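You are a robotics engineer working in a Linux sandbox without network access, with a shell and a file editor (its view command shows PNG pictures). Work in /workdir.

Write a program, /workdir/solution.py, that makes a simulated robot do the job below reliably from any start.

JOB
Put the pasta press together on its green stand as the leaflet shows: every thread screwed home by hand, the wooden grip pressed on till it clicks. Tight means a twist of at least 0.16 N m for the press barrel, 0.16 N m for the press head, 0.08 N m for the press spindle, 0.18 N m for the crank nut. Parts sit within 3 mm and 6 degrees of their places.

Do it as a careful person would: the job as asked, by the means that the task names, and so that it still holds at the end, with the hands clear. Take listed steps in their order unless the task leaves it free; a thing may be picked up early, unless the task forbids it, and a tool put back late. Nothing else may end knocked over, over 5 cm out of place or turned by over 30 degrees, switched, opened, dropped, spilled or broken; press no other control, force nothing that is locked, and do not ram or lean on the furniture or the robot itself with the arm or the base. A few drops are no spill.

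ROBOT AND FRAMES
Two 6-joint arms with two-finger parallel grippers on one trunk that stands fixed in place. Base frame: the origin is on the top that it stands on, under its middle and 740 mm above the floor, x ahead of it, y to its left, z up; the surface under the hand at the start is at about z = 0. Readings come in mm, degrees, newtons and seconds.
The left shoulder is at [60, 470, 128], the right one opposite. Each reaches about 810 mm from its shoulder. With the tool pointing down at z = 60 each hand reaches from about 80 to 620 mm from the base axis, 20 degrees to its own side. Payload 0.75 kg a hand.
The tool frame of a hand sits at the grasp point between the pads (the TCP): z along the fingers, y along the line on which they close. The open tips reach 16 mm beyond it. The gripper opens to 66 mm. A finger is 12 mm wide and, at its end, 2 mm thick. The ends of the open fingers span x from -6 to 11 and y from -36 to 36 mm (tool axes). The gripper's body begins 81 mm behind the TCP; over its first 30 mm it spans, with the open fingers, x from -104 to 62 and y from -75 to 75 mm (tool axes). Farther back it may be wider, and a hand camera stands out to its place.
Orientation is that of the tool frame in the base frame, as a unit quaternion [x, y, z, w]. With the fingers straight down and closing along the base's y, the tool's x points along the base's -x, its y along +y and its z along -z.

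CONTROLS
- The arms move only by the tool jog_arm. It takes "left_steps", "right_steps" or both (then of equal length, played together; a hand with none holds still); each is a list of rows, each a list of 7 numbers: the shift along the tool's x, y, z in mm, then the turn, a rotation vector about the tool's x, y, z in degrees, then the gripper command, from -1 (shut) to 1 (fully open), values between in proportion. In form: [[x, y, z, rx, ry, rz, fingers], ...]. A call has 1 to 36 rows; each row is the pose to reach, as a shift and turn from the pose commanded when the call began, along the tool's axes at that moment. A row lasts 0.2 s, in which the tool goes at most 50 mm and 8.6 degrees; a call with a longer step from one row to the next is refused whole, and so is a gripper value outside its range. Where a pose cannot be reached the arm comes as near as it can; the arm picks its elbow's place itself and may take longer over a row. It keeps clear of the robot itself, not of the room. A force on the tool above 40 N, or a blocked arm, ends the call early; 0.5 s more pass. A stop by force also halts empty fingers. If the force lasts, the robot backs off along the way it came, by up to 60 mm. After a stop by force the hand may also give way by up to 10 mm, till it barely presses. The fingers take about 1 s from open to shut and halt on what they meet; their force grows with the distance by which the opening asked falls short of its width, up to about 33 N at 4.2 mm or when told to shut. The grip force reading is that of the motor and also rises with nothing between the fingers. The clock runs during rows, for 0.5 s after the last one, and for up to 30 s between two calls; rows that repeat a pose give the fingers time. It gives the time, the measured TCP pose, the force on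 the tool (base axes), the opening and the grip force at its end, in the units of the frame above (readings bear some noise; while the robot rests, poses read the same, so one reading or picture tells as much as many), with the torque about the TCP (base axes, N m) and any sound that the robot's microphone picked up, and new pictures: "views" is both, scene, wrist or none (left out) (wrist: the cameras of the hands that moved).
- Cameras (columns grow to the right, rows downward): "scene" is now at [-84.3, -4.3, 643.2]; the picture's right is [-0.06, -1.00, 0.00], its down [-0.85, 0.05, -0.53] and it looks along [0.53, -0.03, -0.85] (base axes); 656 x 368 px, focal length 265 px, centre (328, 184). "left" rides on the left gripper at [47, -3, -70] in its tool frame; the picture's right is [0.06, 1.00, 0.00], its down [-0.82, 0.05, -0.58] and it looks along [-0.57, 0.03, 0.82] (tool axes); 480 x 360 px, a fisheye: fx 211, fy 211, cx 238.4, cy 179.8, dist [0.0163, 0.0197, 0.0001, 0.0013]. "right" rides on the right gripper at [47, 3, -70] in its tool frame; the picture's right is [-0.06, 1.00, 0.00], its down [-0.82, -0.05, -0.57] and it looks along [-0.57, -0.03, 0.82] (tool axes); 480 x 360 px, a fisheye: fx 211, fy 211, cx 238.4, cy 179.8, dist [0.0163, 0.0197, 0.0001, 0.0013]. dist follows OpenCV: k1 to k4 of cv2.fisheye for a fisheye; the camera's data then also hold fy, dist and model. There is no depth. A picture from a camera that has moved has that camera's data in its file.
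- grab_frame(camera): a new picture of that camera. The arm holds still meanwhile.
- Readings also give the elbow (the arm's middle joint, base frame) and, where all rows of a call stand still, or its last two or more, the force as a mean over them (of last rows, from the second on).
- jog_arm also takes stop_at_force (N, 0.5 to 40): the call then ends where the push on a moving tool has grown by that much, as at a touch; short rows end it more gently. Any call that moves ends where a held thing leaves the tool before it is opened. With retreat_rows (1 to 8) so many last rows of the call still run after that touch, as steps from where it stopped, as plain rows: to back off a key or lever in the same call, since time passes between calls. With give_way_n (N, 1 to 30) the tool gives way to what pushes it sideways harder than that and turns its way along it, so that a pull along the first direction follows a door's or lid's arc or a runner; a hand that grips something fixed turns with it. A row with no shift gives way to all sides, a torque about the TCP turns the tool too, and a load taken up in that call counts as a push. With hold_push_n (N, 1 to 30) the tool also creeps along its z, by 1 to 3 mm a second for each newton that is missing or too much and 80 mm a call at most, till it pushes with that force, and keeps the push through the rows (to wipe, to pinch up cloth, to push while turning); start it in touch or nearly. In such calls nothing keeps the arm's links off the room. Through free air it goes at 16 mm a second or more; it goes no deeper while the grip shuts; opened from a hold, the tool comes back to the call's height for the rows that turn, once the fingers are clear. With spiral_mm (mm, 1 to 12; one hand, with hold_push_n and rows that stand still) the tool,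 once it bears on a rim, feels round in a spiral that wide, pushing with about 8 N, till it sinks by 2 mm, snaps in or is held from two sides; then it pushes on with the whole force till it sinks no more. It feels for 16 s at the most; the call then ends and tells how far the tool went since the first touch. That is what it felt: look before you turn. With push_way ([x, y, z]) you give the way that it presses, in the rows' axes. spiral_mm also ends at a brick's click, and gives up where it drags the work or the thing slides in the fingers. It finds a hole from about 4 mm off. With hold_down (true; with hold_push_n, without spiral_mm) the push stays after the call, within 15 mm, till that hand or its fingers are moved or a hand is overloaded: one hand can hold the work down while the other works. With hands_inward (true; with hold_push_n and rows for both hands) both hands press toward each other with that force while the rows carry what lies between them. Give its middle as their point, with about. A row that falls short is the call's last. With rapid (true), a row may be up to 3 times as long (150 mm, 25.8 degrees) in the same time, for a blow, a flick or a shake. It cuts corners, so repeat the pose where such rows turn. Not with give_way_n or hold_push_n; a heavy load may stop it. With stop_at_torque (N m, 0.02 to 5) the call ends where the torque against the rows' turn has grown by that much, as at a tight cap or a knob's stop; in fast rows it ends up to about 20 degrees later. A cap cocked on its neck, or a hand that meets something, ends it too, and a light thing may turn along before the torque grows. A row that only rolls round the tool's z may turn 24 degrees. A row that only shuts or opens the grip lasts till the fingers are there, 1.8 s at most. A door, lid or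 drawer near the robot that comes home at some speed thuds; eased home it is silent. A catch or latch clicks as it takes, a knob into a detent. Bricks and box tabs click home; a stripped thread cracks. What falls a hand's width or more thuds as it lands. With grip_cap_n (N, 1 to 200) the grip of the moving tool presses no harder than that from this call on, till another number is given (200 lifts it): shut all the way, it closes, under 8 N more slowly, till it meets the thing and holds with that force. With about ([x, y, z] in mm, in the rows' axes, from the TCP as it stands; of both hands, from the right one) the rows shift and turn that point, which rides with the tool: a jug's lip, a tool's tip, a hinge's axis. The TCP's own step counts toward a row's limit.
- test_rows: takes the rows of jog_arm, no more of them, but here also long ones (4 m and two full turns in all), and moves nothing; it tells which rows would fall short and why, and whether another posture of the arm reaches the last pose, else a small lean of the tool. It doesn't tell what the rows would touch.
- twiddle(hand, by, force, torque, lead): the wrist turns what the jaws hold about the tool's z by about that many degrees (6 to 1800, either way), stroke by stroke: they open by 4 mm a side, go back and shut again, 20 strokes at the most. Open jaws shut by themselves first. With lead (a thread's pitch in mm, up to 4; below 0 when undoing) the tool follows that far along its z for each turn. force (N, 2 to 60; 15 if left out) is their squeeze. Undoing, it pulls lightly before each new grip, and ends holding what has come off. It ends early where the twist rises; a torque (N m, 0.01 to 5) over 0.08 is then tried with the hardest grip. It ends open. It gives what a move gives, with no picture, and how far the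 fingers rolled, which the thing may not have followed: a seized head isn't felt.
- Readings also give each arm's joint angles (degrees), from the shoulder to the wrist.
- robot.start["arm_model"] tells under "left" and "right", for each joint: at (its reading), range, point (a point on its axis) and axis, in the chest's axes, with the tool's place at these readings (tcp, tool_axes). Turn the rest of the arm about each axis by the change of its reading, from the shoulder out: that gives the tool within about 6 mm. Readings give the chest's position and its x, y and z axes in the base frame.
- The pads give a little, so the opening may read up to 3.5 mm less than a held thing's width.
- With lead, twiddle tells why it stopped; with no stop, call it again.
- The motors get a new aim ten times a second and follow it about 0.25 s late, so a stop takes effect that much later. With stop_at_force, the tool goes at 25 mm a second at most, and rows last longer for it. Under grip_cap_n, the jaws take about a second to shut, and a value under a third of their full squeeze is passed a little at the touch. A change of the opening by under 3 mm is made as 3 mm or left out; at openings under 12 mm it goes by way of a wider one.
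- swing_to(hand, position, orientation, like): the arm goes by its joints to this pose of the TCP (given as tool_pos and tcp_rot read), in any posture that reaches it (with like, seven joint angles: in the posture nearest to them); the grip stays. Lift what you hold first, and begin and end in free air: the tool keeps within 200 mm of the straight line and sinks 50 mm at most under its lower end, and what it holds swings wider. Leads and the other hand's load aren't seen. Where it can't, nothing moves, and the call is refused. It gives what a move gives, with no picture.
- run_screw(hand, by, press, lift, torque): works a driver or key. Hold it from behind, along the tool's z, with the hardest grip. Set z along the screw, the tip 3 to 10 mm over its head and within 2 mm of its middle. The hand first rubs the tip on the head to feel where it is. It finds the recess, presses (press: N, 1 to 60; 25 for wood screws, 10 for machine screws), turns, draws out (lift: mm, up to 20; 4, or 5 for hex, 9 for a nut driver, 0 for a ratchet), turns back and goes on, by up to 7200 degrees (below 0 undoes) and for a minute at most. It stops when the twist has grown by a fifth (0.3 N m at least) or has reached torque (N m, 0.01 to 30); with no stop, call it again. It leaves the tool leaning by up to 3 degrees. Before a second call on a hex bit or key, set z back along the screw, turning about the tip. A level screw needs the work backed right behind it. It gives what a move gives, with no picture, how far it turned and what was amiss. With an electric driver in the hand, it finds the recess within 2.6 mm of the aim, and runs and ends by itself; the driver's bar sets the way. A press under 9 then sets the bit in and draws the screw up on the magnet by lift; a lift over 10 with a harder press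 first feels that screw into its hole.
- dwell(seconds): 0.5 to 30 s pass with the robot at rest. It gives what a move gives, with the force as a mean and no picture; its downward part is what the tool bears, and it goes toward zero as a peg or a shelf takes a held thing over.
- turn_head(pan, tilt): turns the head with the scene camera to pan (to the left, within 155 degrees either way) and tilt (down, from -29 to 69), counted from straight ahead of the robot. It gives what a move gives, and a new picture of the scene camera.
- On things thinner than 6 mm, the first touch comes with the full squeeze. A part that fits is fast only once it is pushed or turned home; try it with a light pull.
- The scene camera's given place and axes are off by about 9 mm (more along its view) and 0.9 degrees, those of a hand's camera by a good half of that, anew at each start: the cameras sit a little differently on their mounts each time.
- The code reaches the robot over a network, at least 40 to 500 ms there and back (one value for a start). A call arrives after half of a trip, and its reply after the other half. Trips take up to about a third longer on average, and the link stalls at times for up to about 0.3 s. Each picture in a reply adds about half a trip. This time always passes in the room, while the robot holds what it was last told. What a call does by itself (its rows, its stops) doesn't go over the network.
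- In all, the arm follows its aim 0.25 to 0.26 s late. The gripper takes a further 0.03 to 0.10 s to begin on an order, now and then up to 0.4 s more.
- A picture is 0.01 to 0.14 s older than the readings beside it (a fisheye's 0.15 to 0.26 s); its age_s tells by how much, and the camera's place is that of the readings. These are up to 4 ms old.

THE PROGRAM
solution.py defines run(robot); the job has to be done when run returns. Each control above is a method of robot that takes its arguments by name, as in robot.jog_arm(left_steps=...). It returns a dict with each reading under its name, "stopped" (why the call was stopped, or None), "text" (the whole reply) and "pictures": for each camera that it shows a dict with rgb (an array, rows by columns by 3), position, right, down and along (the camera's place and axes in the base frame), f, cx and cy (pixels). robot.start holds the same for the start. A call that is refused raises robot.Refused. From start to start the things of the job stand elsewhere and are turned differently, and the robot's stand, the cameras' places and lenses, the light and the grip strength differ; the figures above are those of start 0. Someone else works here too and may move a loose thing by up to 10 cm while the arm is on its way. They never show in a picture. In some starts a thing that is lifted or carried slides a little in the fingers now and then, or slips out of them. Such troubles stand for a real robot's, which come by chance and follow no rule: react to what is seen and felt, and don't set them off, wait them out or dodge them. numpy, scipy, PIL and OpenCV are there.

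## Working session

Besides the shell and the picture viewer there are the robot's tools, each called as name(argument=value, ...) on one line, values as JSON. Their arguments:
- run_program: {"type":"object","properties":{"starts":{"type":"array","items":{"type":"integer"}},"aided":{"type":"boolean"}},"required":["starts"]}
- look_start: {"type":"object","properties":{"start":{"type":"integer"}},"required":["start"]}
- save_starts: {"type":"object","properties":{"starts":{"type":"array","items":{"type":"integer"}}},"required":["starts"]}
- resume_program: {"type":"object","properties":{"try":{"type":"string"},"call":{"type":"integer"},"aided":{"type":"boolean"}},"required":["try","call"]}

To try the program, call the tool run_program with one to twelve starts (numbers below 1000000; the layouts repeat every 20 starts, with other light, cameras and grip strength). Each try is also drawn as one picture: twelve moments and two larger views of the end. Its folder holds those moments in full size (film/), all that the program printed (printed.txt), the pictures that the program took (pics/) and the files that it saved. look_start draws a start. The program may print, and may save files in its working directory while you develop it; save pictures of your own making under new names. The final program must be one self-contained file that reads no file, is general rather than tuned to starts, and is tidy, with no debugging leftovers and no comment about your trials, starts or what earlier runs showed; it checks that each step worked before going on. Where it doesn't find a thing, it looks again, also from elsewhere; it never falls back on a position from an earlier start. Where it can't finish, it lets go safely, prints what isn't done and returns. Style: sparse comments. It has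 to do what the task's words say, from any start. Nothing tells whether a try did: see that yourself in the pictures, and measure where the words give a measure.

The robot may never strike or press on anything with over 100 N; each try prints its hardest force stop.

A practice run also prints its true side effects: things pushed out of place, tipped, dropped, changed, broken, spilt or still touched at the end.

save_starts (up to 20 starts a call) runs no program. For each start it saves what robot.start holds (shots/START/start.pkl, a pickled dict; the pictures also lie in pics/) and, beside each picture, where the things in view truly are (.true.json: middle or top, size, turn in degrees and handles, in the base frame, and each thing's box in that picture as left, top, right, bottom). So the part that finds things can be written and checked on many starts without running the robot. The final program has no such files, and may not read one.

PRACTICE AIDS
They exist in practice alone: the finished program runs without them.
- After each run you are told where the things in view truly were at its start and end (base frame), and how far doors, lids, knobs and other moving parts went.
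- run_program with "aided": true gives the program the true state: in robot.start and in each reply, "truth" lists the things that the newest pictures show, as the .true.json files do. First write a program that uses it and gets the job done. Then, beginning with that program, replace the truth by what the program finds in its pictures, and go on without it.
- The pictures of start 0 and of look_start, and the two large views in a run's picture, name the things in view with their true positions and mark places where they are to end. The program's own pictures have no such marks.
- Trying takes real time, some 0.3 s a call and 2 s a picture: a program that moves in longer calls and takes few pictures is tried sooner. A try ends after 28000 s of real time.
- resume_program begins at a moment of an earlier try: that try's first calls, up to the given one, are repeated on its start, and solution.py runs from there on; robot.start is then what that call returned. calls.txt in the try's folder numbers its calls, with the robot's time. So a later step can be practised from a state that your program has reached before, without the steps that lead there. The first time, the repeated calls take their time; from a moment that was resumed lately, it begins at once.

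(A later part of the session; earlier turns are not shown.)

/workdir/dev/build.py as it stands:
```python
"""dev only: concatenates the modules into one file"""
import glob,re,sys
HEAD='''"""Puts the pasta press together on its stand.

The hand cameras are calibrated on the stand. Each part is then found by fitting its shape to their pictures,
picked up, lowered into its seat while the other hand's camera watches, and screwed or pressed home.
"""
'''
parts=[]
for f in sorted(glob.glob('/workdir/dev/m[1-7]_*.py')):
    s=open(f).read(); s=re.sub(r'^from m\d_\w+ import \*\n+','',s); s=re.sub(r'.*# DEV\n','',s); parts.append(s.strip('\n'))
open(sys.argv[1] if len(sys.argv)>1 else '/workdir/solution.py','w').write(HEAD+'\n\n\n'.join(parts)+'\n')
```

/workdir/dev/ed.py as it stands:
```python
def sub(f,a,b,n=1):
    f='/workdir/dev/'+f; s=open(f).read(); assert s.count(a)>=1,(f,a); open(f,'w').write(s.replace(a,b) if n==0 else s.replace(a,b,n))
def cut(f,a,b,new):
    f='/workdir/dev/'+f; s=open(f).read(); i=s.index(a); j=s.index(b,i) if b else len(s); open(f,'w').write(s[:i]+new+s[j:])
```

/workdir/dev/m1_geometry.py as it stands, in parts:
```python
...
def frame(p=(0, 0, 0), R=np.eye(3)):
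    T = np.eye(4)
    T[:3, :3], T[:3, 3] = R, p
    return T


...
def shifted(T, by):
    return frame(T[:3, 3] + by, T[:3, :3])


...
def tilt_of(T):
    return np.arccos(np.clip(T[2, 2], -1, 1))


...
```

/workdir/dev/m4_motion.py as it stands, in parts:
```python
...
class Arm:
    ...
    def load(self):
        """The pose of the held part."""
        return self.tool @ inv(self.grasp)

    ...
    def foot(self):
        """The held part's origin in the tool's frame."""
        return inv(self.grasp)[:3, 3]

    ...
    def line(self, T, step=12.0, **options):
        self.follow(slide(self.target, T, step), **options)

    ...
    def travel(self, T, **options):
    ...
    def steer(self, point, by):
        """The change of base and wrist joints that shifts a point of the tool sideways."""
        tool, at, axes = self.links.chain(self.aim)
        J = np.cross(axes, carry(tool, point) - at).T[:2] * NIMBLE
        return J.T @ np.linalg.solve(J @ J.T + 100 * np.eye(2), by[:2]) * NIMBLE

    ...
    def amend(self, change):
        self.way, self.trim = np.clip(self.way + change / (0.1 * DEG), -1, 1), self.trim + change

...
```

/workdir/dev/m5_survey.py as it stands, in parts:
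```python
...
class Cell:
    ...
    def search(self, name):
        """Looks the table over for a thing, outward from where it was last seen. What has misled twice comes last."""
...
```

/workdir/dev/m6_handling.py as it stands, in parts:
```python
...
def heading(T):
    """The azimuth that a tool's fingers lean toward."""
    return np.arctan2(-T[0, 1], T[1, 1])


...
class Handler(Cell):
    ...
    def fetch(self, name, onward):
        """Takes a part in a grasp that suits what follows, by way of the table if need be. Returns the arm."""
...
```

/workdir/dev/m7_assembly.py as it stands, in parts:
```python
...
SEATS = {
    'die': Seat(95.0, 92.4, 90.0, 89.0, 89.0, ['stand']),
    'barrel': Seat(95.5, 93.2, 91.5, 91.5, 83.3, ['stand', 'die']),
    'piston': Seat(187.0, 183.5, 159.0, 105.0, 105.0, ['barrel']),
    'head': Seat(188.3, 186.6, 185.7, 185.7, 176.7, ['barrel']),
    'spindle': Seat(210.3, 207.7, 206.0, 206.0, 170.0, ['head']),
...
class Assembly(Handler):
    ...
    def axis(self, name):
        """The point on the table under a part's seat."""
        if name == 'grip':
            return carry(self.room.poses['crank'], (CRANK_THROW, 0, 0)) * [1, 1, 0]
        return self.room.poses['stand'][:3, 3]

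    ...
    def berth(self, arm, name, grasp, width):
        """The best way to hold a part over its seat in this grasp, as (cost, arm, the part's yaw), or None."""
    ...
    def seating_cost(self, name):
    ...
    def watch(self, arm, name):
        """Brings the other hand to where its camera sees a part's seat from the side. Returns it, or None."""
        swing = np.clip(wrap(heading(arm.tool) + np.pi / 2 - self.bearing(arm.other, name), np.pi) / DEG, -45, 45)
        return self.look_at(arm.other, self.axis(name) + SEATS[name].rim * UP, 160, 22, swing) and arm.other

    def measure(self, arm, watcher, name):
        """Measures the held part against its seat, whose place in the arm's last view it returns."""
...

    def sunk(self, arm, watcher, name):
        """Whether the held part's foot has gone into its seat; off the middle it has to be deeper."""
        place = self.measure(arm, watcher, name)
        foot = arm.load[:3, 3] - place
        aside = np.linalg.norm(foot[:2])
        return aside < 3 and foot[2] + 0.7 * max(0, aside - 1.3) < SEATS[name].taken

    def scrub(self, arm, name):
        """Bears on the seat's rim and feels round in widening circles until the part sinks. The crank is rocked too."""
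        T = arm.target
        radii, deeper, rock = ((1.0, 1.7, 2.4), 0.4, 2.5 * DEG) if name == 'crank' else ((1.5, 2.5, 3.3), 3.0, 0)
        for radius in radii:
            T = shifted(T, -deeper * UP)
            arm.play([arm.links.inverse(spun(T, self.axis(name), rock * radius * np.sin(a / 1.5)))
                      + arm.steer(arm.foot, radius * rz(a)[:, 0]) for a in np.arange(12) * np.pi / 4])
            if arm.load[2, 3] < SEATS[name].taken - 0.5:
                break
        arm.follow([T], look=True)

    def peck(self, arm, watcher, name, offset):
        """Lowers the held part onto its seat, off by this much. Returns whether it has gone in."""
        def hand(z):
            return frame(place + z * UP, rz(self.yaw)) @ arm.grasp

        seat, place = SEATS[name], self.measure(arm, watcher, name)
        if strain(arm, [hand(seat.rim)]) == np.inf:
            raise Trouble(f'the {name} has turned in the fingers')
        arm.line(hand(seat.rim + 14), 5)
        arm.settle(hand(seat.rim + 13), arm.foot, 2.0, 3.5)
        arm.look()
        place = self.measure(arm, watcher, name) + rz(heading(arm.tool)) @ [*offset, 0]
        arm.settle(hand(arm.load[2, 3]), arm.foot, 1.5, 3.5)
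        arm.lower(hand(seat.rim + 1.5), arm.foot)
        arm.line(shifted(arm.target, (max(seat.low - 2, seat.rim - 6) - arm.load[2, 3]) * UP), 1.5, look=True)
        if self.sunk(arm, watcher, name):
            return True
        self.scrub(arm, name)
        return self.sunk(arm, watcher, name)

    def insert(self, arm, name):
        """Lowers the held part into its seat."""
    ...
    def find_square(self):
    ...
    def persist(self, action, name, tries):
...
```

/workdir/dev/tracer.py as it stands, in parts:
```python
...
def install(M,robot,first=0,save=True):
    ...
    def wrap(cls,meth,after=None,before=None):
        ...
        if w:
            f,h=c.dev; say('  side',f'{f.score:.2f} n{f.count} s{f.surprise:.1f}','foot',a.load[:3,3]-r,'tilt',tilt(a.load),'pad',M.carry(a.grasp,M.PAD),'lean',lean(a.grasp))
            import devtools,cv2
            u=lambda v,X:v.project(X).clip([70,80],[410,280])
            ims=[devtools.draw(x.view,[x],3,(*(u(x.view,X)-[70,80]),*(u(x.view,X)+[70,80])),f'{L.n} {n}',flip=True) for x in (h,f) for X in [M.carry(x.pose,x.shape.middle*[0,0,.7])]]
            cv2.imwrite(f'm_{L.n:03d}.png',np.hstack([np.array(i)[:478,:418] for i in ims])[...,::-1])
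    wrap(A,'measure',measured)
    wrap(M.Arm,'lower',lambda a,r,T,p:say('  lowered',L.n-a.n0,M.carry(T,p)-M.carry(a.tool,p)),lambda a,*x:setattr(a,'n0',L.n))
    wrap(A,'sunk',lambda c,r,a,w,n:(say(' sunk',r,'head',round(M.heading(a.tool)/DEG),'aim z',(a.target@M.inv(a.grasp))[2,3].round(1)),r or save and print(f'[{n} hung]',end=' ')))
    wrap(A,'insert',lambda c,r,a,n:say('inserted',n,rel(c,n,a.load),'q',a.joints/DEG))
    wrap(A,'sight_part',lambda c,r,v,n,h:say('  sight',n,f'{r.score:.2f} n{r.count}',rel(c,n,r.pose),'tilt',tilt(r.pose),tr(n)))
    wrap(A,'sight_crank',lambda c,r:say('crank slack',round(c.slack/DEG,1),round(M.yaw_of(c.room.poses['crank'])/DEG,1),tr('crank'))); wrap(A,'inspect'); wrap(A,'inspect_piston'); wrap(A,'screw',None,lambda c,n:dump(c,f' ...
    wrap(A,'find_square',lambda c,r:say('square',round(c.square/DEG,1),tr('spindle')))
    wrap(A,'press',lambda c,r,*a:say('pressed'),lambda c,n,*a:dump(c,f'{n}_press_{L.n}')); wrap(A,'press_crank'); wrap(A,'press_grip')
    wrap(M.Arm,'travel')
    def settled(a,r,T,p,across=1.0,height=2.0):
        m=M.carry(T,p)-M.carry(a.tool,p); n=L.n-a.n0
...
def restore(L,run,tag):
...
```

```bash
cd /workdir; for s in 173 171; do echo == $s; awk '/MOUNT crank/{f=1} /MOUNT nut/{f=0} f' runs/064_start$s/trace.txt | grep -E "square|sunk|picked|TROUBLE|inserted|side|in hand" | awk '/sunk/{print a; print b; print; next} /in hand/{a=$0; next} /side/{b=$0; next} {print}' | cut -c1-190 | head -60; done
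```

```text
== 173
356 805s square 13.2 true [300.0, -20.0, 212.0] y16 t0
364 820s picked crank right lean 25 steep 25 open 35.5 gap 17.4 force 29.9 pad [28.3  0.5  9.4] lean now 25
377 840s   in hand crank 0.95 n191 s0.6 pad [28.4  0.4  9.7] lean 26 foot [ -3.1  -0.8 239.3] tilt 0.7 F [6.  8.  3.3] true [290.0, 15.0, 256.0] y104 t1

377 840s  sunk False head 104 aim z 234.4
381 850s   in hand crank 0.94 n183 s0.6 pad [28.4  0.4  9.3] lean 26 foot [ -2.   -0.6 238.4] tilt 0.7 F [-3.9 -4.8 -3.9] true [290.0, 15.0, 255.0] y104 t1

381 850s  sunk False head 104 aim z 233.5
394 864s   in hand crank 0.92 n182 s0.1 pad [28.4  0.4  9.3] lean 26 foot [ -3.4  -0.4 239.4] tilt 0.5 F [6.6 7.8 3.6] true [289.0, 15.0, 256.0] y104 t1

394 864s  sunk False head 104 aim z 235.6
398 874s   in hand crank 0.96 n182 s0.6 pad [28.4  0.5  9.6] lean 27 foot [ -4.    0.1 240. ] tilt 1.1 F [-3.3 -4.7 -3. ] true [289.0, 16.0, 257.0] y104 t1

398 874s  sunk False head 103 aim z 234.6
412 888s   in hand crank 0.93 n178 s0.1 pad [28.3  0.4  9.4] lean 26 foot [ -3.    0.4 238.8] tilt 0.4 F [5.4 7.5 2.7] true [290.0, 16.0, 256.0] y104 t1

412 888s  sunk False head 104 aim z 235.3
414 893s   in hand crank 0.93 n171 s0.7 pad [28.4  0.4  9.4] lean 26 foot [ -2.8   0.5 238.9] tilt 0.5 F [-3.6 -4.9 -4. ] true [290.0, 16.0, 255.0] y104 t1

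414 893s  sunk False head 103 aim z 235.1
427 906s   in hand crank 0.93 n174 s0.1 pad [28.4  0.4  9.3] lean 26 foot [ -3.2  -3.  239.7] tilt 0.5 F [6.6 8.9 3.8] true [290.0, 13.0, 257.0] y104 t1

427 906s  sunk False head 103 aim z 234.0
431 917s   in hand crank 0.93 n174 s0.1 pad [28.3  0.4  9.3] lean 27 foot [ -3.6  -2.2 240. ] tilt 0.4 F [-3.6 -4.2 -2.2] true [289.0, 13.0, 257.0] y104 t1

431 917s  sunk False head 103 aim z 232.8
442 930s   in hand crank 0.94 n175 s0.2 pad [28.3  0.4  9.3] lean 27 foot [ -3.9  -0.7 239.9] tilt 0.7 F [6.5 8.  4. ] true [289.0, 15.0, 257.0] y104 t1

442 930s  sunk False head 104 aim z 233.7
446 940s   in hand crank 0.93 n174 s0.1 pad [28.3  0.4  9.3] lean 27 foot [ -4.2  -0.4 240.1] tilt 0.6 F [-2.4 -3.5 -2.5] true [289.0, 15.0, 257.0] y104 t1

446 940s  sunk False head 103 aim z 232.8
458 953s   in hand crank 0.93 n173 s0.1 pad [28.3  0.4  9.2] lean 27 foot [ -2.4  -1.4 238.7] tilt 0.3 F [5.3 6.8 1.7] true [290.0, 14.0, 256.0] y104 t1

458 953s  sunk False head 103 aim z 236.1
462 964s   in hand crank 0.94 n176 s0.1 pad [28.3  0.4  9.3] lean 27 foot [ -4.2  -0.3 240.2] tilt 0.3 F [-3.7 -5.1 -3.1] true [289.0, 15.0, 257.0] y104 t1

462 964s  sunk False head 103 aim z 235.0
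475 978s   in hand crank 0.94 n174 s0.1 pad [28.3  0.4  9.3] lean 27 foot [ -4.5   1.1 239.8] tilt 0.7 F [5.3 6.5 3.9] true [288.0, 17.0, 257.0] y104 t0

475 978s  sunk False head 104 aim z 234.5
477 982s   in hand crank 0.92 n169 s0.5 pad [28.3  0.4  9.2] lean 28 foot [ -1.7  -0.1 237.2] tilt 0.4 F [-3.2 -6.5 -4.9] true [291.0, 16.0, 254.0] y104 t1

477 982s  sunk False head 103 aim z 234.3
495 1001s   in hand crank 0.92 n161 s1.6 pad [27.9  0.5  9.2] lean 31 foot [ -3.1  -3.5 240.3] tilt 1.9 F [ 8.4 14.4 10. ] true [288.0, 12.0, 256.0] y106 t3

495 1001s  sunk False head 104 aim z 224.3
497 1005s   in hand crank 0.90 n169 s1.1 pad [26.5  0.5  8.7] lean 41 foot [ -3.3  -3.3 241.8] tilt 12.7 F [0.5 3.5 3.6] true [288.0, 15.0, 250.0] y105 t14

497 1005s  sunk False head 104 aim z 229.5
498 1009s TROUBLE in insert : the crank does not go into its seat
508 1035s square 13.6 true [300.0, -20.0, 212.0] y16 t0
509 1042s TROUBLE in refit : the crank is not where it was
515 1056s square 14.0 true [300.0, -20.0, 212.0] y16 t0
522 1071s picked crank right lean 0 steep 0 open 35.5 gap 17.4 force 30.3 pad [47.3  0.4  9.1] lean now 1
535 1093s picked crank right lean 25 steep 25 open 35.5 gap 17.4 force 30.1 pad [25.7  0.4  9.6] lean now 24
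547 1111s   in hand crank 0.93 n183 s0.2 pad [25.8  0.4  9.5] lean 25 foot [ -4.4  -0.5 239.9] tilt 0.3 F [6.4 6.6 5. ] true [288.0, 15.0, 257.0] y105 t0

547 1111s  sunk False head 105 aim z 232.6
551 1121s   in hand crank 0.93 n173 s0.9 pad [25.7  0.4  9.6] lean 26 foot [ -4.3   0.1 239.7] tilt 0.8 F [-1.7 -3.8 -2.1] true [287.0, 16.0, 257.0] y105 t1
== 171
360 836s square 18.5 true [300.0, 30.0, 213.0] y-75 t0
369 851s picked crank left lean 20 steep 20 open 35.5 gap 17.6 force 24.8 pad [25.3 -0.   8.6] lean now 18
381 874s   in hand crank 0.92 n219 s1.3 pad [25.3  0.   8.7] lean 19 foot [ -0.5  -0.9 237.5] tilt 0.5 F [ 3.1 -8.1  3.4] true [312.0, -5.0, 255.0] y-72 t1
382 874s   side 0.72 n119 s1.3 foot [  0.    0.3 238.2] tilt 0.2 pad [26.7 -0.   7.7] lean 18
382 874s  sunk False head -72 aim z 234.6
386 884s   in hand crank 0.93 n216 s1.3 pad [25.3  0.   8.7] lean 19 foot [  0.3   1.3 239.4] tilt 0.5 F [ 1.7 -2.9  0.3] true [312.0, -3.0, 257.0] y-72 t1
387 884s   side 0.71 n112 s1.4 foot [  0.8   2.1 240.3] tilt 0.3 pad [26.4  0.   7.6] lean 19
387 884s  sunk False head -72 aim z 233.8
400 898s   in hand crank 0.91 n211 s1.0 pad [25.4  0.   8.7] lean 20 foot [ -1.4  -1.6 238.2] tilt 0.4 F [ 3.7 -6.7  2.3] true [311.0, -6.0, 256.0] y-72 t0
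401 898s   side 0.70 n115 s1.3 foot [ -0.8  -0.6 238.9] tilt 1.1 pad [26.6 -0.   7.6] lean 19
401 898s  sunk False head -71 aim z 235.5
405 908s   in hand crank 0.91 n217 s1.3 pad [25.3 -0.   8.8] lean 20 foot [ -0.3  -0.3 238.8] tilt 0.1 F [ 1.9 -3.7 -0.6] true [312.0, -5.0, 256.0] y-72 t1
406 908s   side 0.70 n113 s1.3 foot [  0.2   0.9 239.1] tilt 1.0 pad [26.8 -0.   8. ] lean 19
406 908s  sunk False head -71 aim z 234.0
419 921s   in hand crank 0.92 n216 s1.4 pad [25.4 -0.   8.9] lean 21 foot [ -0.5  -2.9 239.5] tilt 0.8 F [ 2.9 -4.9  4.9] true [312.0, -7.0, 257.0] y-71 t1
420 921s   side 0.73 n116 s1.2 foot [  0.1  -1.8 239.9] tilt 0.7 pad [26.5 -0.   7.8] lean 19
420 921s  sunk False head -71 aim z 235.2
424 932s   in hand crank 0.93 n213 s1.1 pad [25.3  0.   8.6] lean 21 foot [ -1.6  -1.9 239.2] tilt 0.7 F [ 0.7 -1.3 -0.9] true [310.0, -6.0, 256.0] y-72 t1
425 932s   side 0.72 n115 s1.2 foot [ -1.   -0.8 239.7] tilt 0.1 pad [26.6 -0.1  7.8] lean 20
425 932s  sunk False head -71 aim z 234.4
438 945s   in hand crank 0.91 n212 s1.3 pad [25.3 -0.   8.7] lean 21 foot [ -1.3  -0.3 237.3] tilt 0.5 F [ 4.6 -7.3  3.9] true [311.0, -5.0, 255.0] y-71 t1
439 945s   side 0.69 n116 s1.3 foot [ -0.8   0.7 237.9] tilt 0.6 pad [26.7  0.   7.8] lean 20
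439 945s  sunk False head -71 aim z 233.8
443 956s   in hand crank 0.93 n212 s1.2 pad [25.2 -0.   8.7] lean 21 foot [ -1.2  -0.5 237.3] tilt 0.3 F [ 3.5 -7.   3.5] true [311.0, -5.0, 255.0] y-72 t1
444 956s   side 0.70 n115 s1.3 foot [ -0.6   0.4 238.1] tilt 0.8 pad [26.4  0.1  7.6] lean 20
444 956s  sunk False head -71 aim z 232.9
457 969s   in hand crank 0.92 n216 s1.0 pad [25.2 -0.   8.7] lean 21 foot [ -0.8  -0.3 237.5] tilt 1.3 F [ 3.2 -7.5  3.3] true [311.0, -5.0, 254.0] y-72 t2
458 969s   side 0.69 n119 s1.3 foot [ -0.2   0.5 238.4] tilt 0.9 pad [26.3  0.1  7.7] lean 20
458 969s  sunk False head -71 aim z 237.5
462 979s   in hand crank 0.93 n211 s1.5 pad [25.1 -0.   9. ] lean 21 foot [ -1.   -0.2 235.5] tilt 1.5 F [ 4.5 -7.8 -1. ] true [311.0, -5.0, 252.0] y-72 t2
463 979s   side 0.75 n123 s0.8 foot [ -0.5   0.9 235.7] tilt 0.8 pad [26.6 -0.1  8.5] lean 20
463 979s  sunk True head -71 aim z 235.4
463 979s inserted crank [ -1.3   1.2 235.7] q [62.7 19.9 59.8  1.3 80.8 -8.9]
```

```bash
cd /workdir; grep -h "heard" runs/064_*/trace.txt | sed 's/.*heard/heard/' | cut -c1-60 | sort | uniq -c; awk '$1>=280 && $1<=300' runs/064_start178/trace.txt | cut -c1-220; echo; awk '/MOUNT nut/{f=1} /MOUNT grip/{f=0} f' runs/064_start180/trace.txt | grep -vE "settle|seat|lowered" | cut -c1-200 | tail -42; cat dev/turns.py
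```

```text
     12 heard: snap
288 680s   lowered 8 [-0.8 -0.1 -0.8]
289 683s   in hand spindle 0.86 n126 s2.6 pad [ 2.1 -0.1 52.5] lean 60 foot [  3.   -0.4 208.8] tilt 4.1 F [ 0.  -0.6  6.3] true [353.0, -19.0, 252.0] y-143 t0
289 683s   seat [ 0.2 -0.7 -0.3]
290 683s   seat [-1.1  0.2 -0.5]
290 683s   side 0.89 n76 s1.7 foot [  3.1   0.8 209.2] tilt 0.6 pad [ 4.7  0.  51.8] lean 57
290 683s  sunk False head 72 aim z 202.5
291 686s   text stopped in row 12 (right hand): the force on the tool passed its limit at 49 N (the readings are from after the stop); the commanded pose is now the measured one
292 687s   in hand spindle 0.86 n122 s1.5 pad [ 3.8 -0.2 52.5] lean 60 foot [ -0.7  -2.3 205.3] tilt 4.4 F [-4.7 -3.9 -4.2] true [350.0, -20.0, 248.0] y-142 t0
292 687s   seat [-0.2 -1.  -0.2]
293 687s   seat [-1.   0.2 -0.6]
293 687s   side 0.81 n75 s1.8 foot [ -0.1  -0.4 205.6] tilt 0.4 pad [ 6.5 -0.1 51.8] lean 56
293 687s  sunk True head 72 aim z 199.5
293 687s inserted spindle [ -0.3  -1.4 205.6] q [ 51.4   3.9  95.3  34.5  31.1 -42.9]
295 691s   sight spindle 0.82 n115 [ -0.    0.2 205.7] tilt 0.2 true [350.0, -20.0, 248.0] y-142 t0
295 691s strokes spindle right [ 30.  117.7  -2.3]

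499 1029s  sunk False head 58 aim z 248.8
503 1039s   in hand nut 0.97 n105 s1.5 pad [-0.5 -0.6 10.7] lean 21 foot [ -6.9  -2.8 254.8] tilt 4.1 F [0.9 3.5 6. ] true [345.0, -22.0, 261.0] y109 t3
504 1039s   side 0.91 n51 s1.1 foot [ -4.4  -0.9 254.2] tilt 5.9 pad [-1.  -2.  11.5] lean 19
504 1039s  sunk False head 58 aim z 240.0
505 1043s   in hand nut 0.97 n106 s0.8 pad [-0.7 -1.  11.1] lean 20 foot [-10.   -5.1 286.5] tilt 6.2 F [-1.4 -2.9 -4.5] true [341.0, -25.0, 293.0] y109 t4
506 1043s   side 0.96 n42 s0.7 foot [ -8.7  -5.  286.6] tilt 4.1 pad [-0.8 -1.4 10.9] lean 22
508 1044s   in hand nut 0.98 n105 s0.7 pad [-0.5 -0.7 10.7] lean 21 foot [ -4.3  -0.2 269.7] tilt 1.7 F [-4.8 -7.  -5.3] true [348.0, -20.0, 276.0] y108 t1
509 1044s   side 1.00 n51 s1.0 foot [ -2.2   1.9 269.5] tilt 1.0 pad [-1.1 -2.9 10.9] lean 22
518 1054s   in hand nut 0.97 n105 s1.5 pad [-0.6 -0.8 10.8] lean 21 foot [ -3.2  -3.4 254.7] tilt 2.0 F [4.5 8.  5.6] true [348.0, -23.0, 261.0] y108 t1
519 1054s   side 0.94 n52 s0.7 foot [ -1.1  -2.1 254.4] tilt 2.4 pad [-1.  -2.1 11.3] lean 20
519 1054s  sunk False head 57 aim z 250.7
523 1064s   in hand nut 0.90 n87 s3.1 pad [-0.7 -1.1  9.8] lean 3 foot [ -2.6  -1.8 251.6] tilt 25.8 F [2.3 4.4 1.7] true [348.0, -23.0, 257.0] y130 t31
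524 1064s   side 0.89 n40 s1.2 foot [ -0.1  -0.1 251.1] tilt 28.3 pad [-0.9 -2.1 11.1] lean 5
524 1064s  sunk True head 57 aim z 244.0
524 1064s inserted nut [ -1.5  -0.1 251.1] q [57.1 19.8 58.1  0.3 78.8 -0.1]
526 1068s   sight nut 0.64 n106 [  1.8  -0.6 247. ] tilt 0.2 true [350.0, -24.0, 256.0] y136 t37
528 1075s   sight nut 0.73 n84 [ -1.5  -0.3 248.9] tilt 0.2 true [350.0, -24.0, 256.0] y136 t37
528 1075s strokes nut right [ 30.  117.1  -2.9]
534 1088s   stroke -3 pad [353.9 -20.2 258.3] Tz 0.14 F [-2.7 -6.9  0.1] gap 23.4 
538 1099s   stroke -3 pad [353.7 -20.  257.3] Tz 0.11 F [-2.5 -6.7 -0.5] gap 24.7 
542 1111s   stroke -3 pad [353.6 -20.  256.6] Tz 0.11 F [-2.9 -8.  -1.3] gap 24.4 
546 1123s   stroke -3 pad [352.6 -19.9 256.8] Tz 0.11 F [-3.8 -8.3 -0.7] gap 23.1 
550 1134s   stroke -3 pad [353.8 -20.1 255.7] Tz 0.1 F [-2.2 -7.9 -3.6] gap 24.7 
554 1145s   stroke -3 pad [353.4 -20.  255.5] Tz 0.11 F [-4.9 -8.8 -1.7] gap 24.7 
558 1156s   stroke -3 pad [353.5 -20.  255.3] Tz 0.13 F [-3.5 -8.4 -2.1] gap 23.1 
562 1166s   stroke -3 pad [353.9 -20.4 254.5] Tz 0.12 F [-1.1 -6.2 -0.6] gap 24.7 
566 1178s   stroke -3 pad [352.8 -19.9 254.7] Tz 0.11 F [-4.9 -9.8 -0.6] gap 24.7 
570 1189s   stroke -3 pad [353.4 -20.  254.3] Tz 0.13 F [-2.1 -7.8 -0.4] gap 23.1 
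574 1200s   stroke -3 pad [354.  -20.  253.3] Tz 0.02 F [-0.2 -1.7  0.5] gap 24.4 
578 1210s   stroke -3 pad [353.7 -20.2 253. ] Tz 0.13 F [-2.  -6.8 -3.6] gap 25.0 
582 1221s   stroke -3 pad [353.5 -20.  253.3] Tz 0.12 F [-4.4 -7.6 -3.8] gap 23.1 
586 1233s   stroke -3 pad [353.8 -20.1 252.8] Tz 0.08 F [-3.3 -8.  -1.5] gap 24.7 
590 1243s   stroke -3 pad [353.7 -19.9 252.1] Tz 0.1 F [-3.3 -7.8 -3.4] gap 24.7 
594 1254s   stroke -3 pad [353.2 -19.9 251.7] Tz 0.14 F [-2.4 -8.8 -4.7] gap 23.1 
600 1266s   stroke -3 pad [354.5 -20.3 251.5] Tz 0.13 F [-0.7 -5.4 -4.2] gap 24.7 
606 1278s   stroke -3 pad [353.4 -20.2 250.5] Tz 0.13 F [-0.5 -5.1 -5.5] gap 24.7 
610 1289s   stroke -3 pad [353.6 -20.1 250.7] Tz 0.27 F [-1.3 -5.7 -1.7] gap 23.1 
615 1297s   stroke 111 pad [354.9 -21.3 251.7] Tz -0.15 F [-4.8 -3.7 -0.1] gap 24.7 stopped in row 3 (right hand): the torque grew by the amount
621 1302s   stroke 116 pad [354.9 -21.5 249.9] Tz -0.09 F [-4.  -4.  -5.6] gap 23.7 stopped in row 2 (right hand): the torque grew by the amount
625 1307s   stroke 115 pad [354.5 -20.8 251. ] Tz -0.11 F [-4.3 -2.9 -4.1] gap 23.4 stopped in row 3 (right hand): the torque grew by the amount
627 1310s   sight nut 0.80 n74 [ -0.9  -0.4 241.3] tilt 0.1 true [350.0, -20.0, 248.0] y5 t0
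627 1310s DONE nut true [350.0, -20.0, 248.0] y5 t0
"""dev only: true turn of each thread between engagement and the end, relative to its parent"""
import sys,glob,re; sys.path.insert(0,'/workdir/dev')
from logger import load
from devtools import NAME
PAR={'barrel':None,'head':'barrel','spindle':'head','nut':'spindle'}; EXP={'barrel':180,'head':0,'spindle':180,'nut':0}
def check(run):
    tr=open(run+'/trace.txt').read().split('\n'); out=[]
    hist={}; T={}
    for name,kw,r,t in load(run):
        for x in r.get('truth') or []: T[NAME[x['name']]]=x; hist.setdefault(NAME[x['name']],[]).append((kw['n'],x['yaw'],x['centre'][2]))
    def at(p,n,after=False):
        h=hist[p]; c=[x for x in h if x[0]<=n]; return c[-1][1]
    for p in PAR:
        n0=[int(l.split()[0]) for l in tr if f' strokes {p} ' in l]
        if not n0: continue
        n0=n0[0]; rel=lambda n: at(p,n)-(at(PAR[p],n) if PAR[p] else 0)
        nd=[int(l.split()[0]) for l in tr if f' DONE {p} ' in l]
        w=lambda a:(a+180)%360-180
        S=[re.search(r'Tz (\S+)',l).group(1)+'*'*('stopped' in l) for l in tr if ' stroke ' in l and nd and n0<int(l.split()[0])<=nd[0]][-4:]
        out.append(f"{p} {w(rel(nd[0])-rel(n0)-EXP[p]) if nd else 0:.0f}/{w(rel(9999)-rel(n0)-EXP[p]):.0f} ({' '.join(S)})")
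    print(run[-12:],' | '.join(out))
for a in sys.argv[1:]:
    for run in sorted(glob.glob(f'/workdir/runs/{a}*')): check(run)
```

```bash
cd /workdir; awk '$1>=364 && $1<=400' runs/064_start173/trace.txt | cut -c1-200; awk '$1>=535 && $1<=600' runs/064_start173/trace.txt | grep -E "in hand|seat|sunk|inserted" | cut -c1-200 | tail -22
```

```text
364 820s   in hand crank 0.94 n196 s2.0 pad [28.3  0.5  9.4] lean 25 foot [  22.9 -247.7   49.5] tilt 0.8 F [ 0.8  0.6 -4.4] true [288.0, -270.0, 67.0] y-173 t0
364 820s picked crank right lean 25 steep 25 open 35.5 gap 17.4 force 29.9 pad [28.3  0.5  9.4] lean now 25
365 829s   in hand crank 0.94 n196 s0.3 pad [28.4  0.4  9.2] lean 25 foot [ -1.5   1.3 262.7] tilt 0.3 F [ 0.4  0.  -0.2] true [291.0, 17.0, 279.0] y104 t1
365 829s   seat [-1.3 -0.8  0. ]
368 831s   in hand crank 0.93 n196 s0.1 pad [28.4  0.4  9.3] lean 25 foot [ -3.5  -3.1 252.2] tilt 1.3 F [ 1.4  0.2 -3. ] true [290.0, 13.0, 268.0] y104 t2
368 831s   seat [-1.2 -0.8 -0. ]
376 838s   lowered 6 [ 0.1 -0.   0.5]
377 840s   in hand crank 0.95 n191 s0.6 pad [28.4  0.4  9.7] lean 26 foot [ -3.1  -0.8 239.3] tilt 0.7 F [6.  8.  3.3] true [290.0, 15.0, 256.0] y104 t1
377 840s   seat [-1.  -1.  -0.4]
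377 840s  sunk False head 104 aim z 234.4
381 850s   in hand crank 0.94 n183 s0.6 pad [28.4  0.4  9.3] lean 26 foot [ -2.   -0.6 238.4] tilt 0.7 F [-3.9 -4.8 -3.9] true [290.0, 15.0, 255.0] y104 t1
381 850s   seat [-1.  -0.7  0.2]
381 850s  sunk False head 104 aim z 233.5
382 853s   in hand crank 0.94 n192 s0.1 pad [28.3  0.4  9.3] lean 26 foot [ -4.3  -2.  267.6] tilt 0.7 F [-4.4 -6.6 -5.9] true [289.0, 14.0, 284.0] y104 t2
382 853s   seat [-1.5 -0.3 -0.1]
384 854s   in hand crank 0.93 n192 s0.1 pad [28.4  0.4  9.2] lean 25 foot [ -3.8  -0.5 254.7] tilt 1.1 F [4.8 8.5 1.8] true [289.0, 15.0, 271.0] y104 t2
384 854s   seat [-1.4 -0.7 -0.2]
393 862s   lowered 7 [-0.1 -0.3  1. ]
394 864s   in hand crank 0.92 n182 s0.1 pad [28.4  0.4  9.3] lean 26 foot [ -3.4  -0.4 239.4] tilt 0.5 F [6.6 7.8 3.6] true [289.0, 15.0, 256.0] y104 t1
394 864s   seat [-1.2 -1.  -0. ]
394 864s  sunk False head 104 aim z 235.6
398 874s   in hand crank 0.96 n182 s0.6 pad [28.4  0.5  9.6] lean 27 foot [ -4.    0.1 240. ] tilt 1.1 F [-3.3 -4.7 -3. ] true [289.0, 16.0, 257.0] y104 t1
398 874s   seat [-1.3 -0.8 -0.1]
398 874s  sunk False head 103 aim z 234.6
399 877s   in hand crank 0.94 n191 s0.4 pad [28.3  0.4  9.4] lean 26 foot [ -6.4  -0.9 269.9] tilt 1.2 F [-4.1 -6.2 -5.7] true [287.0, 15.0, 286.0] y104 t2
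399 877s   seat [-1.1 -0.4 -0.1]
551 1121s  sunk False head 105 aim z 231.8
552 1124s   in hand crank 0.93 n182 s0.2 pad [25.7  0.4  9.5] lean 25 foot [ -9.5   0.  269.7] tilt 0.1 F [-4.2 -6.3 -5.7] true [282.0, 15.0, 287.0] y106 t1
552 1124s   seat [-1.3 -0.2 -0.1]
555 1126s   in hand crank 0.93 n182 s0.1 pad [25.7  0.4  9.4] lean 25 foot [ -5.1  -0.4 254.7] tilt 0.8 F [5.8 7.1 2. ] true [287.0, 15.0, 272.0] y105 t1
555 1126s   seat [-0.4 -1.  -0. ]
564 1135s   in hand crank 0.94 n173 s0.2 pad [25.7  0.4  9.6] lean 26 foot [ -2.7  -2.  239. ] tilt 0.5 F [4.7 7.7 1.6] true [289.0, 14.0, 256.0] y105 t1
564 1135s   seat [-1.2 -1.1 -0. ]
564 1135s  sunk False head 104 aim z 234.9
568 1146s   in hand crank 0.94 n172 s0.2 pad [25.7  0.4  9.7] lean 26 foot [ -2.1  -1.2 238.4] tilt 0.7 F [-3.5 -4.4 -3.9] true [290.0, 14.0, 255.0] y105 t1
568 1146s   seat [-1.  -0.9  0.1]
568 1146s  sunk False head 105 aim z 233.8
569 1148s   in hand crank 0.94 n182 s0.4 pad [25.6  0.4  9.4] lean 25 foot [ -3.8  -2.5 268.1] tilt 0.5 F [-4.5 -6.5 -5.7] true [288.0, 13.0, 284.0] y105 t1
569 1148s   seat [-1.1 -0.4 -0.2]
572 1150s   in hand crank 0.93 n182 s0.2 pad [25.7  0.4  9.5] lean 25 foot [ -4.5  -0.9 253.4] tilt 1.0 F [5.1 6.6 1.9] true [288.0, 15.0, 270.0] y105 t1
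572 1150s   seat [-1.8 -0.6 -0.2]
584 1162s   in hand crank 0.92 n169 s0.2 pad [25.7  0.4  9.5] lean 26 foot [ -3.5  -0.  239. ] tilt 0.4 F [6.2 6.8 5.6] true [288.0, 16.0, 256.0] y105 t1
584 1162s   seat [-1.3 -1.2 -0. ]
584 1162s  sunk False head 105 aim z 230.0
587 1169s   in hand crank 0.94 n161 s1.0 pad [25.7  0.5  9.7] lean 26 foot [ -1.7  -0.5 234. ] tilt 0.7 F [-2.8 -5.3 -4.8] true [290.0, 15.0, 251.0] y106 t1
587 1169s   seat [-0.5  0.5 -1.7]
587 1169s  sunk True head 104 aim z 229.3
587 1169s inserted crank [ -1.7  -0.5 234. ] q [ 55.5  23.6  55.7  19.3  83.7 -48.2]
```

```bash
cd /workdir/dev; cat > t48.py <<'EOF'
import glob,re,numpy as np,collections
vec=lambda s:np.array(s.split(),float)
R=collections.defaultdict(list)
for run in sorted(glob.glob('/workdir/runs/04[3-9]_*')+glob.glob('/workdir/runs/05[0-5]_*')+glob.glob('/workdir/runs/064_*')):
    try: L=open(run+'/trace.txt').read().split('\n')
    except: continue
    ev=[]; name=None; foot=None; own=None; stage=None
    for l in L:
        m=re.search(r'in hand (\w+) .*foot \[(.*?)\]',l)
        if m: name=m.group(1); foot=vec(m.group(2)); own=None; side=False
        m=re.search(r'  seat \[(.*?)\]',l)
        if m and own is None and foot is not None: own=vec(m.group(1)); foot=foot-own*[1,1,0]
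        m=re.search(r'  side .*foot \[(.*?)\]',l)
        if m: foot=vec(m.group(1)); side=True
        if 'lowered' in l: stage=0
        m=re.search(r'sunk (\w+)',l)
        if m and stage is not None:
            ok=m.group(1)=='True'
            if stage==0: first=(np.linalg.norm(foot[:2]),side); stage=1
            else: R[name].append((*first,ok)); stage=None
            if ok and stage==1: R[name+'0'].append(first); stage=None
for n in ('die','barrel','piston','head','spindle','crank','nut','grip'):
    a=np.array(R[n]) if R[n] else np.zeros((0,3))
    print(n,'first go',len(R[n+'0']),'scrubs',len(a),' '.join(f'{lo}-{hi}: {int(a[(a[:,0]>=lo)&(a[:,0]<hi),2].sum())}/{((a[:,0]>=lo)&(a[:,0]<hi)).sum()}' for lo,hi in ((0,.8),(.8,1.5),(1.5,2.2),(2.2,3),(3,9))),'no watcher',f'{int(a[a[:,1]==0,2].sum())}/{(a[:,1]==0).sum()}')
EOF
python3 t48.py
```

```text
die first go 54 scrubs 7 0-0.8: 1/1 0.8-1.5: 2/2 1.5-2.2: 3/3 2.2-3: 0/0 3-9: 1/1 no watcher 0/0
barrel first go 58 scrubs 4 0-0.8: 0/0 0.8-1.5: 1/1 1.5-2.2: 0/0 2.2-3: 1/1 3-9: 2/2 no watcher 0/0
piston first go 36 scrubs 53 0-0.8: 18/19 0.8-1.5: 16/18 1.5-2.2: 5/11 2.2-3: 1/3 3-9: 2/2 no watcher 0/0
head first go 57 scrubs 9 0-0.8: 0/4 0.8-1.5: 2/2 1.5-2.2: 0/0 2.2-3: 1/1 3-9: 2/2 no watcher 0/0
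spindle first go 55 scrubs 7 0-0.8: 0/0 0.8-1.5: 1/1 1.5-2.2: 1/1 2.2-3: 2/2 3-9: 2/3 no watcher 0/0
crank first go 17 scrubs 67 0-0.8: 27/30 0.8-1.5: 9/18 1.5-2.2: 4/7 2.2-3: 3/10 3-9: 0/2 no watcher 5/16
nut first go 38 scrubs 39 0-0.8: 10/12 0.8-1.5: 9/11 1.5-2.2: 6/7 2.2-3: 3/7 3-9: 2/2 no watcher 0/0
grip first go 23 scrubs 39 0-0.8: 3/4 0.8-1.5: 12/13 1.5-2.2: 13/13 2.2-3: 5/6 3-9: 3/3 no watcher 0/0
```

```bash
cd /workdir/dev; mkdir -p old/h && cp m*.py old/h/; python3 build.py old/solution_064.py; cat > /tmp/e1.py <<'EOF'
from ed import *
f='m7_assembly.py'
cut(f,"    def sunk(self, arm, watcher, name):","    def scrub(",'''    def sunk(self, arm, name, place):
        """Whether the held part's foot has gone straight into its seat; off the middle it has to be deeper."""
        foot = arm.load[:3, 3] - place
        aside, straight = np.linalg.norm(foot[:2]), tilt_of(arm.load) < 15 * DEG
        return straight and aside < 3 and foot[2] + 0.7 * max(0, aside - 1.3) < SEATS[name].taken

''')
sub(f,"""        place = self.measure(arm, watcher, name) + rz(heading(arm.tool)) @ [*offset, 0]
""","""        offset = rz(heading(arm.tool)) @ [*offset, 0]
        place = self.measure(arm, watcher, name) + offset
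""")
sub(f,"""        if self.sunk(arm, watcher, name):
            return True
        self.scrub(arm, name)
        return self.sunk(arm, watcher, name)
""","""        place = self.measure(arm, watcher, name)
        if self.sunk(arm, name, place):
            return True
        arm.amend(0.8 * arm.steer(arm.foot, np.clip(place + offset - arm.load[:3, 3], -3, 3)))
        self.scrub(arm, name)
        return self.sunk(arm, name, self.measure(arm, watcher, name))
""")
sub('tracer.py',"wrap(A,'sunk',lambda c,r,a,w,n:","wrap(A,'sunk',lambda c,r,a,n,p:")
EOF
PYTHONPATH=. python3 /tmp/e1.py; sed -n 98,140p m7_assembly.py; ls ../runs/064_start17{1,3}/state_crank*  ../runs/064_start180/state_crank*; cat peck.py | head -40
```

```text
        return self.axis(name) + own

    def sunk(self, arm, name, place):
        """Whether the held part's foot has gone straight into its seat; off the middle it has to be deeper."""
        foot = arm.load[:3, 3] - place
        aside, straight = np.linalg.norm(foot[:2]), tilt_of(arm.load) < 15 * DEG
        return straight and aside < 3 and foot[2] + 0.7 * max(0, aside - 1.3) < SEATS[name].taken

    def scrub(self, arm, name):
        """Bears on the seat's rim and feels round in widening circles until the part sinks. The crank is rocked too."""
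        T = arm.target
        radii, deeper, rock = ((1.0, 1.7, 2.4), 0.4, 2.5 * DEG) if name == 'crank' else ((1.5, 2.5, 3.3), 3.0, 0)
        for radius in radii:
            T = shifted(T, -deeper * UP)
            arm.play([arm.links.inverse(spun(T, self.axis(name), rock * radius * np.sin(a / 1.5)))
                      + arm.steer(arm.foot, radius * rz(a)[:, 0]) for a in np.arange(12) * np.pi / 4])
            if arm.load[2, 3] < SEATS[name].taken - 0.5:
                break
        arm.follow([T], look=True)

    def peck(self, arm, watcher, name, offset):
        """Lowers the held part onto its seat, off by this much. Returns whether it has gone in."""
        def hand(z):
            return frame(place + z * UP, rz(self.yaw)) @ arm.grasp

        seat, place = SEATS[name], self.measure(arm, watcher, name)
        if strain(arm, [hand(seat.rim)]) == np.inf:
            raise Trouble(f'the {name} has turned in the fingers')
        arm.line(hand(seat.rim + 14), 5)
        arm.settle(hand(seat.rim + 13), arm.foot, 2.0, 3.5)
        arm.look()
        offset = rz(heading(arm.tool)) @ [*offset, 0]
        place = self.measure(arm, watcher, name) + offset
        arm.settle(hand(arm.load[2, 3]), arm.foot, 1.5, 3.5)
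        arm.lower(hand(seat.rim + 1.5), arm.foot)
        arm.line(shifted(arm.target, (max(seat.low - 2, seat.rim - 6) - arm.load[2, 3]) * UP), 1.5, look=True)
        place = self.measure(arm, watcher, name)
        if self.sunk(arm, name, place):
            return True
        arm.amend(0.8 * arm.steer(arm.foot, np.clip(place + offset - arm.load[:3, 3], -3, 3)))
        self.scrub(arm, name)
        return self.sunk(arm, name, self.measure(arm, watcher, name))

../runs/064_start171/state_crank_356.pkl
../runs/064_start171/state_crank_press_465.pkl
../runs/064_start173/state_crank_352.pkl
../runs/064_start173/state_crank_504.pkl
../runs/064_start173/state_crank_511.pkl
../runs/064_start173/state_crank_press_589.pkl
../runs/064_start180/state_crank_364.pkl
../runs/064_start180/state_crank_press_465.pkl
"""dev only: tries the scrub with deliberate offsets"""
import sys; sys.path.insert(0, '/workdir/dev')
import m7_assembly as M, tracer as T
from m7_assembly import *
def go(robot,run,tag,name,settings,n=8,off=1.8,seed=0):
    L=T.install(M,robot,save=False); c=T.restore(L,run,tag); rng=np.random.default_rng(seed)
    if name=='crank': c.find_square()
    if name=='grip': c.sight_crank()
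    arm=c.persist(lambda n:c.fetch(n,c.seating_cost(n)),name,4); seat=SEATS[name]; b=c.berth(arm,name,arm.grasp,arm.width)
    arm.travel(frame(c.axis(name)+(seat.rim+24)*UP,rz(b[2]))@arm.grasp,look=True); w=c.watch(arm,name); res={}
    old=c.scrub; S={}
    def scrub(*a): S['n']=L.n; old(*a); S['k']=L.n-S['n']-1
    c.scrub=scrub
    try:
        for k in range(n):
            for i,s in enumerate(settings):
                c.radii,c.deeper=s; a=2*np.pi*k/n+0.3; S['k']=0; L.say('TRIAL',s,round(a/DEG))
                ok=c.peck(arm,w,name,b[2],off*np.array([np.cos(a),np.sin(a)])); res.setdefault(s,[]).append(f"{S['k']}{'+' if ok else '-'}")
                arm.line(shifted(arm.tool,(seat.rim+22-arm.load[2,3])*UP),4,look=True)
    except Trouble as e: print('TROUBLE',e)
    print()
    for s,r in res.items(): print(s,' '.join(r))
```

```bash
cd /workdir; cat > dev/peck2.py <<'EOF'
"""dev only: pecks with and without centring the scrub"""
import sys; sys.path.insert(0, '/workdir/dev')
import m7_assembly as M, tracer as T
from m7_assembly import *
def go(robot,run,tag,name,n=8):
    L=T.install(M,robot,save=False); c=T.restore(L,run,tag)
    if name=='crank': c.find_square()
    arm=c.persist(lambda n:c.fetch(n,c.seating_cost(n)),name,4); seat=SEATS[name]; c.yaw=c.berth(arm,name,arm.grasp,arm.width)[2]
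    arm.travel(frame(c.axis(name)+(seat.rim+24)*UP,rz(c.yaw))@arm.grasp,look=True); w=c.watch(arm,name); res={0:[],1:[]}
    old,am=c.scrub,arm.amend; S={}
    def amend(ch): S['before']=(arm.way.copy(),arm.trim.copy()); am(ch)
    def scrub(*a):
        if not S['mode']: arm.way,arm.trim=S['before']
        S['n']=L.n; old(*a); S['k']=L.n-S['n']-1
    c.scrub=scrub; arm.amend=amend
    try:
        for k in range(n):
            for mode in (0,1):
                S.update(k=0,mode=mode); L.say('TRIAL',mode)
                ok=c.peck(arm,w,name,(0,0)); res[mode].append(f"{S['k']}{'+' if ok else '-'}")
                arm.line(shifted(arm.tool,26*UP),4,look=True)
    except Trouble as e: print('TROUBLE',e)
    print('watcher',bool(w))
    for s,r in res.items(): print(s,' '.join(r))
EOF
cat > solution.py <<'EOF'
import sys,os; sys.path.insert(0,'/workdir/dev')
import peck2
def run(robot):
    s=os.getcwd().split('start')[-1]
    peck2.go(robot,'064_start'+s,{'171':'crank_356','173':'crank_352'}[s],'crank',8)
EOF
```

```text
(no output)
```

resume_program(try="064_start173", call=352, aided=true)

```text
start 173: the program ran to its end; ended at 1206 s after 278 calls; force stops 0; side effects: press crank is still touched; picture: runs/065_start173/film.png
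truly, at the start (base frame, mm): spaghetti die middle [315.0, 231.0, 8.0], turned 102.0 degrees; blue piston middle [413.0, 117.0, 31.0], turned -52.0 degrees; press crank middle [268.0, -269.0, 17.0], turned -172.0 degrees; press barrel middle [428.0, 1.0, 27.0], turned -59.0 degrees; press head middle [184.0, 26.0, 17.0], turned 180.0 degrees; press spindle middle [442.0, -109.0, 13.0], turned 144.0 degrees; crank nut middle [455.0, -289.0, 7.0], turned 5.0 degrees; wooden crank grip middle [124.0, -93.0, 12.0], turned -2.0 degrees; spindle holder middle [370.0, -170.0, 16.0], turned -90.0 degrees; pasta press leaflet middle [608.0, -39.0, 133.0], turned -92.0 degrees
truly, at the end (base frame, mm): spaghetti die middle [300.0, -20.0, 97.0], turned 114.0 degrees; blue piston middle [300.0, -20.0, 136.0], turned -68.0 degrees; press crank middle [288.0, 14.0, 282.0], turned 106.0 degrees; press barrel middle [300.0, -20.0, 136.0], turned 0.0 degrees; press head middle [300.0, -20.0, 194.0], turned -152.0 degrees; press spindle middle [300.0, -20.0, 212.0], turned 16.0 degrees; crank nut middle [455.0, -289.0, 7.0], turned 5.0 degrees; wooden crank grip middle [124.0, -93.0, 12.0], turned -2.0 degrees; spindle holder middle [370.0, -170.0, 16.0], turned -90.0 degrees; pasta press leaflet middle [608.0, -39.0, 133.0], turned -92.0 degrees
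watcher False
0 1- 3- 3+ 3- 3- 3- 3- 3-
1 3- 3+ 3- 3- 3- 2+ 3- 3-
```

resume_program(try="064_start171", call=356, aided=true)

```text
start 171: the program ran to its end; ended at 1188 s after 295 calls; force stops 0; side effects: press crank is still touched; picture: runs/066_start171/film.png
truly, at the start (base frame, mm): spaghetti die middle [182.0, 326.0, 8.0], turned -134.0 degrees; blue piston middle [350.0, 166.0, 31.0], turned 125.0 degrees; press crank middle [141.0, 75.0, 17.0], turned -60.0 degrees; press barrel middle [186.0, 214.0, 27.0], turned 90.0 degrees; press head middle [422.0, 27.0, 17.0], turned -37.0 degrees; press spindle middle [358.0, 269.0, 13.0], turned -131.0 degrees; crank nut middle [231.0, -122.0, 7.0], turned 42.0 degrees; wooden crank grip middle [351.0, -223.0, 12.0], turned 141.0 degrees; spindle holder middle [370.0, -120.0, 16.0], turned -90.0 degrees; pasta press leaflet middle [586.0, 62.0, 133.0], turned -93.0 degrees
truly, at the end (base frame, mm): press crank middle [310.0, -5.0, 280.0], turned -73.0 degrees; press barrel middle [300.0, 30.0, 136.0], turned -31.0 degrees; press head middle [300.0, 30.0, 194.0], turned 20.0 degrees; press spindle middle [300.0, 30.0, 213.0], turned -75.0 degrees; crank nut middle [231.0, -122.0, 7.0], turned 42.0 degrees; wooden crank grip middle [351.0, -223.0, 12.0], turned 141.0 degrees; spindle holder middle [370.0, -120.0, 16.0], turned -90.0 degrees; pasta press leaflet middle [586.0, 62.0, 133.0], turned -93.0 degrees
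watcher True
0 3+ 0+ 0+ 3- 3+ 3- 3- 3-
1 3+ 0+ 3- 3+ 3+ 0+ 3+ 3+
```

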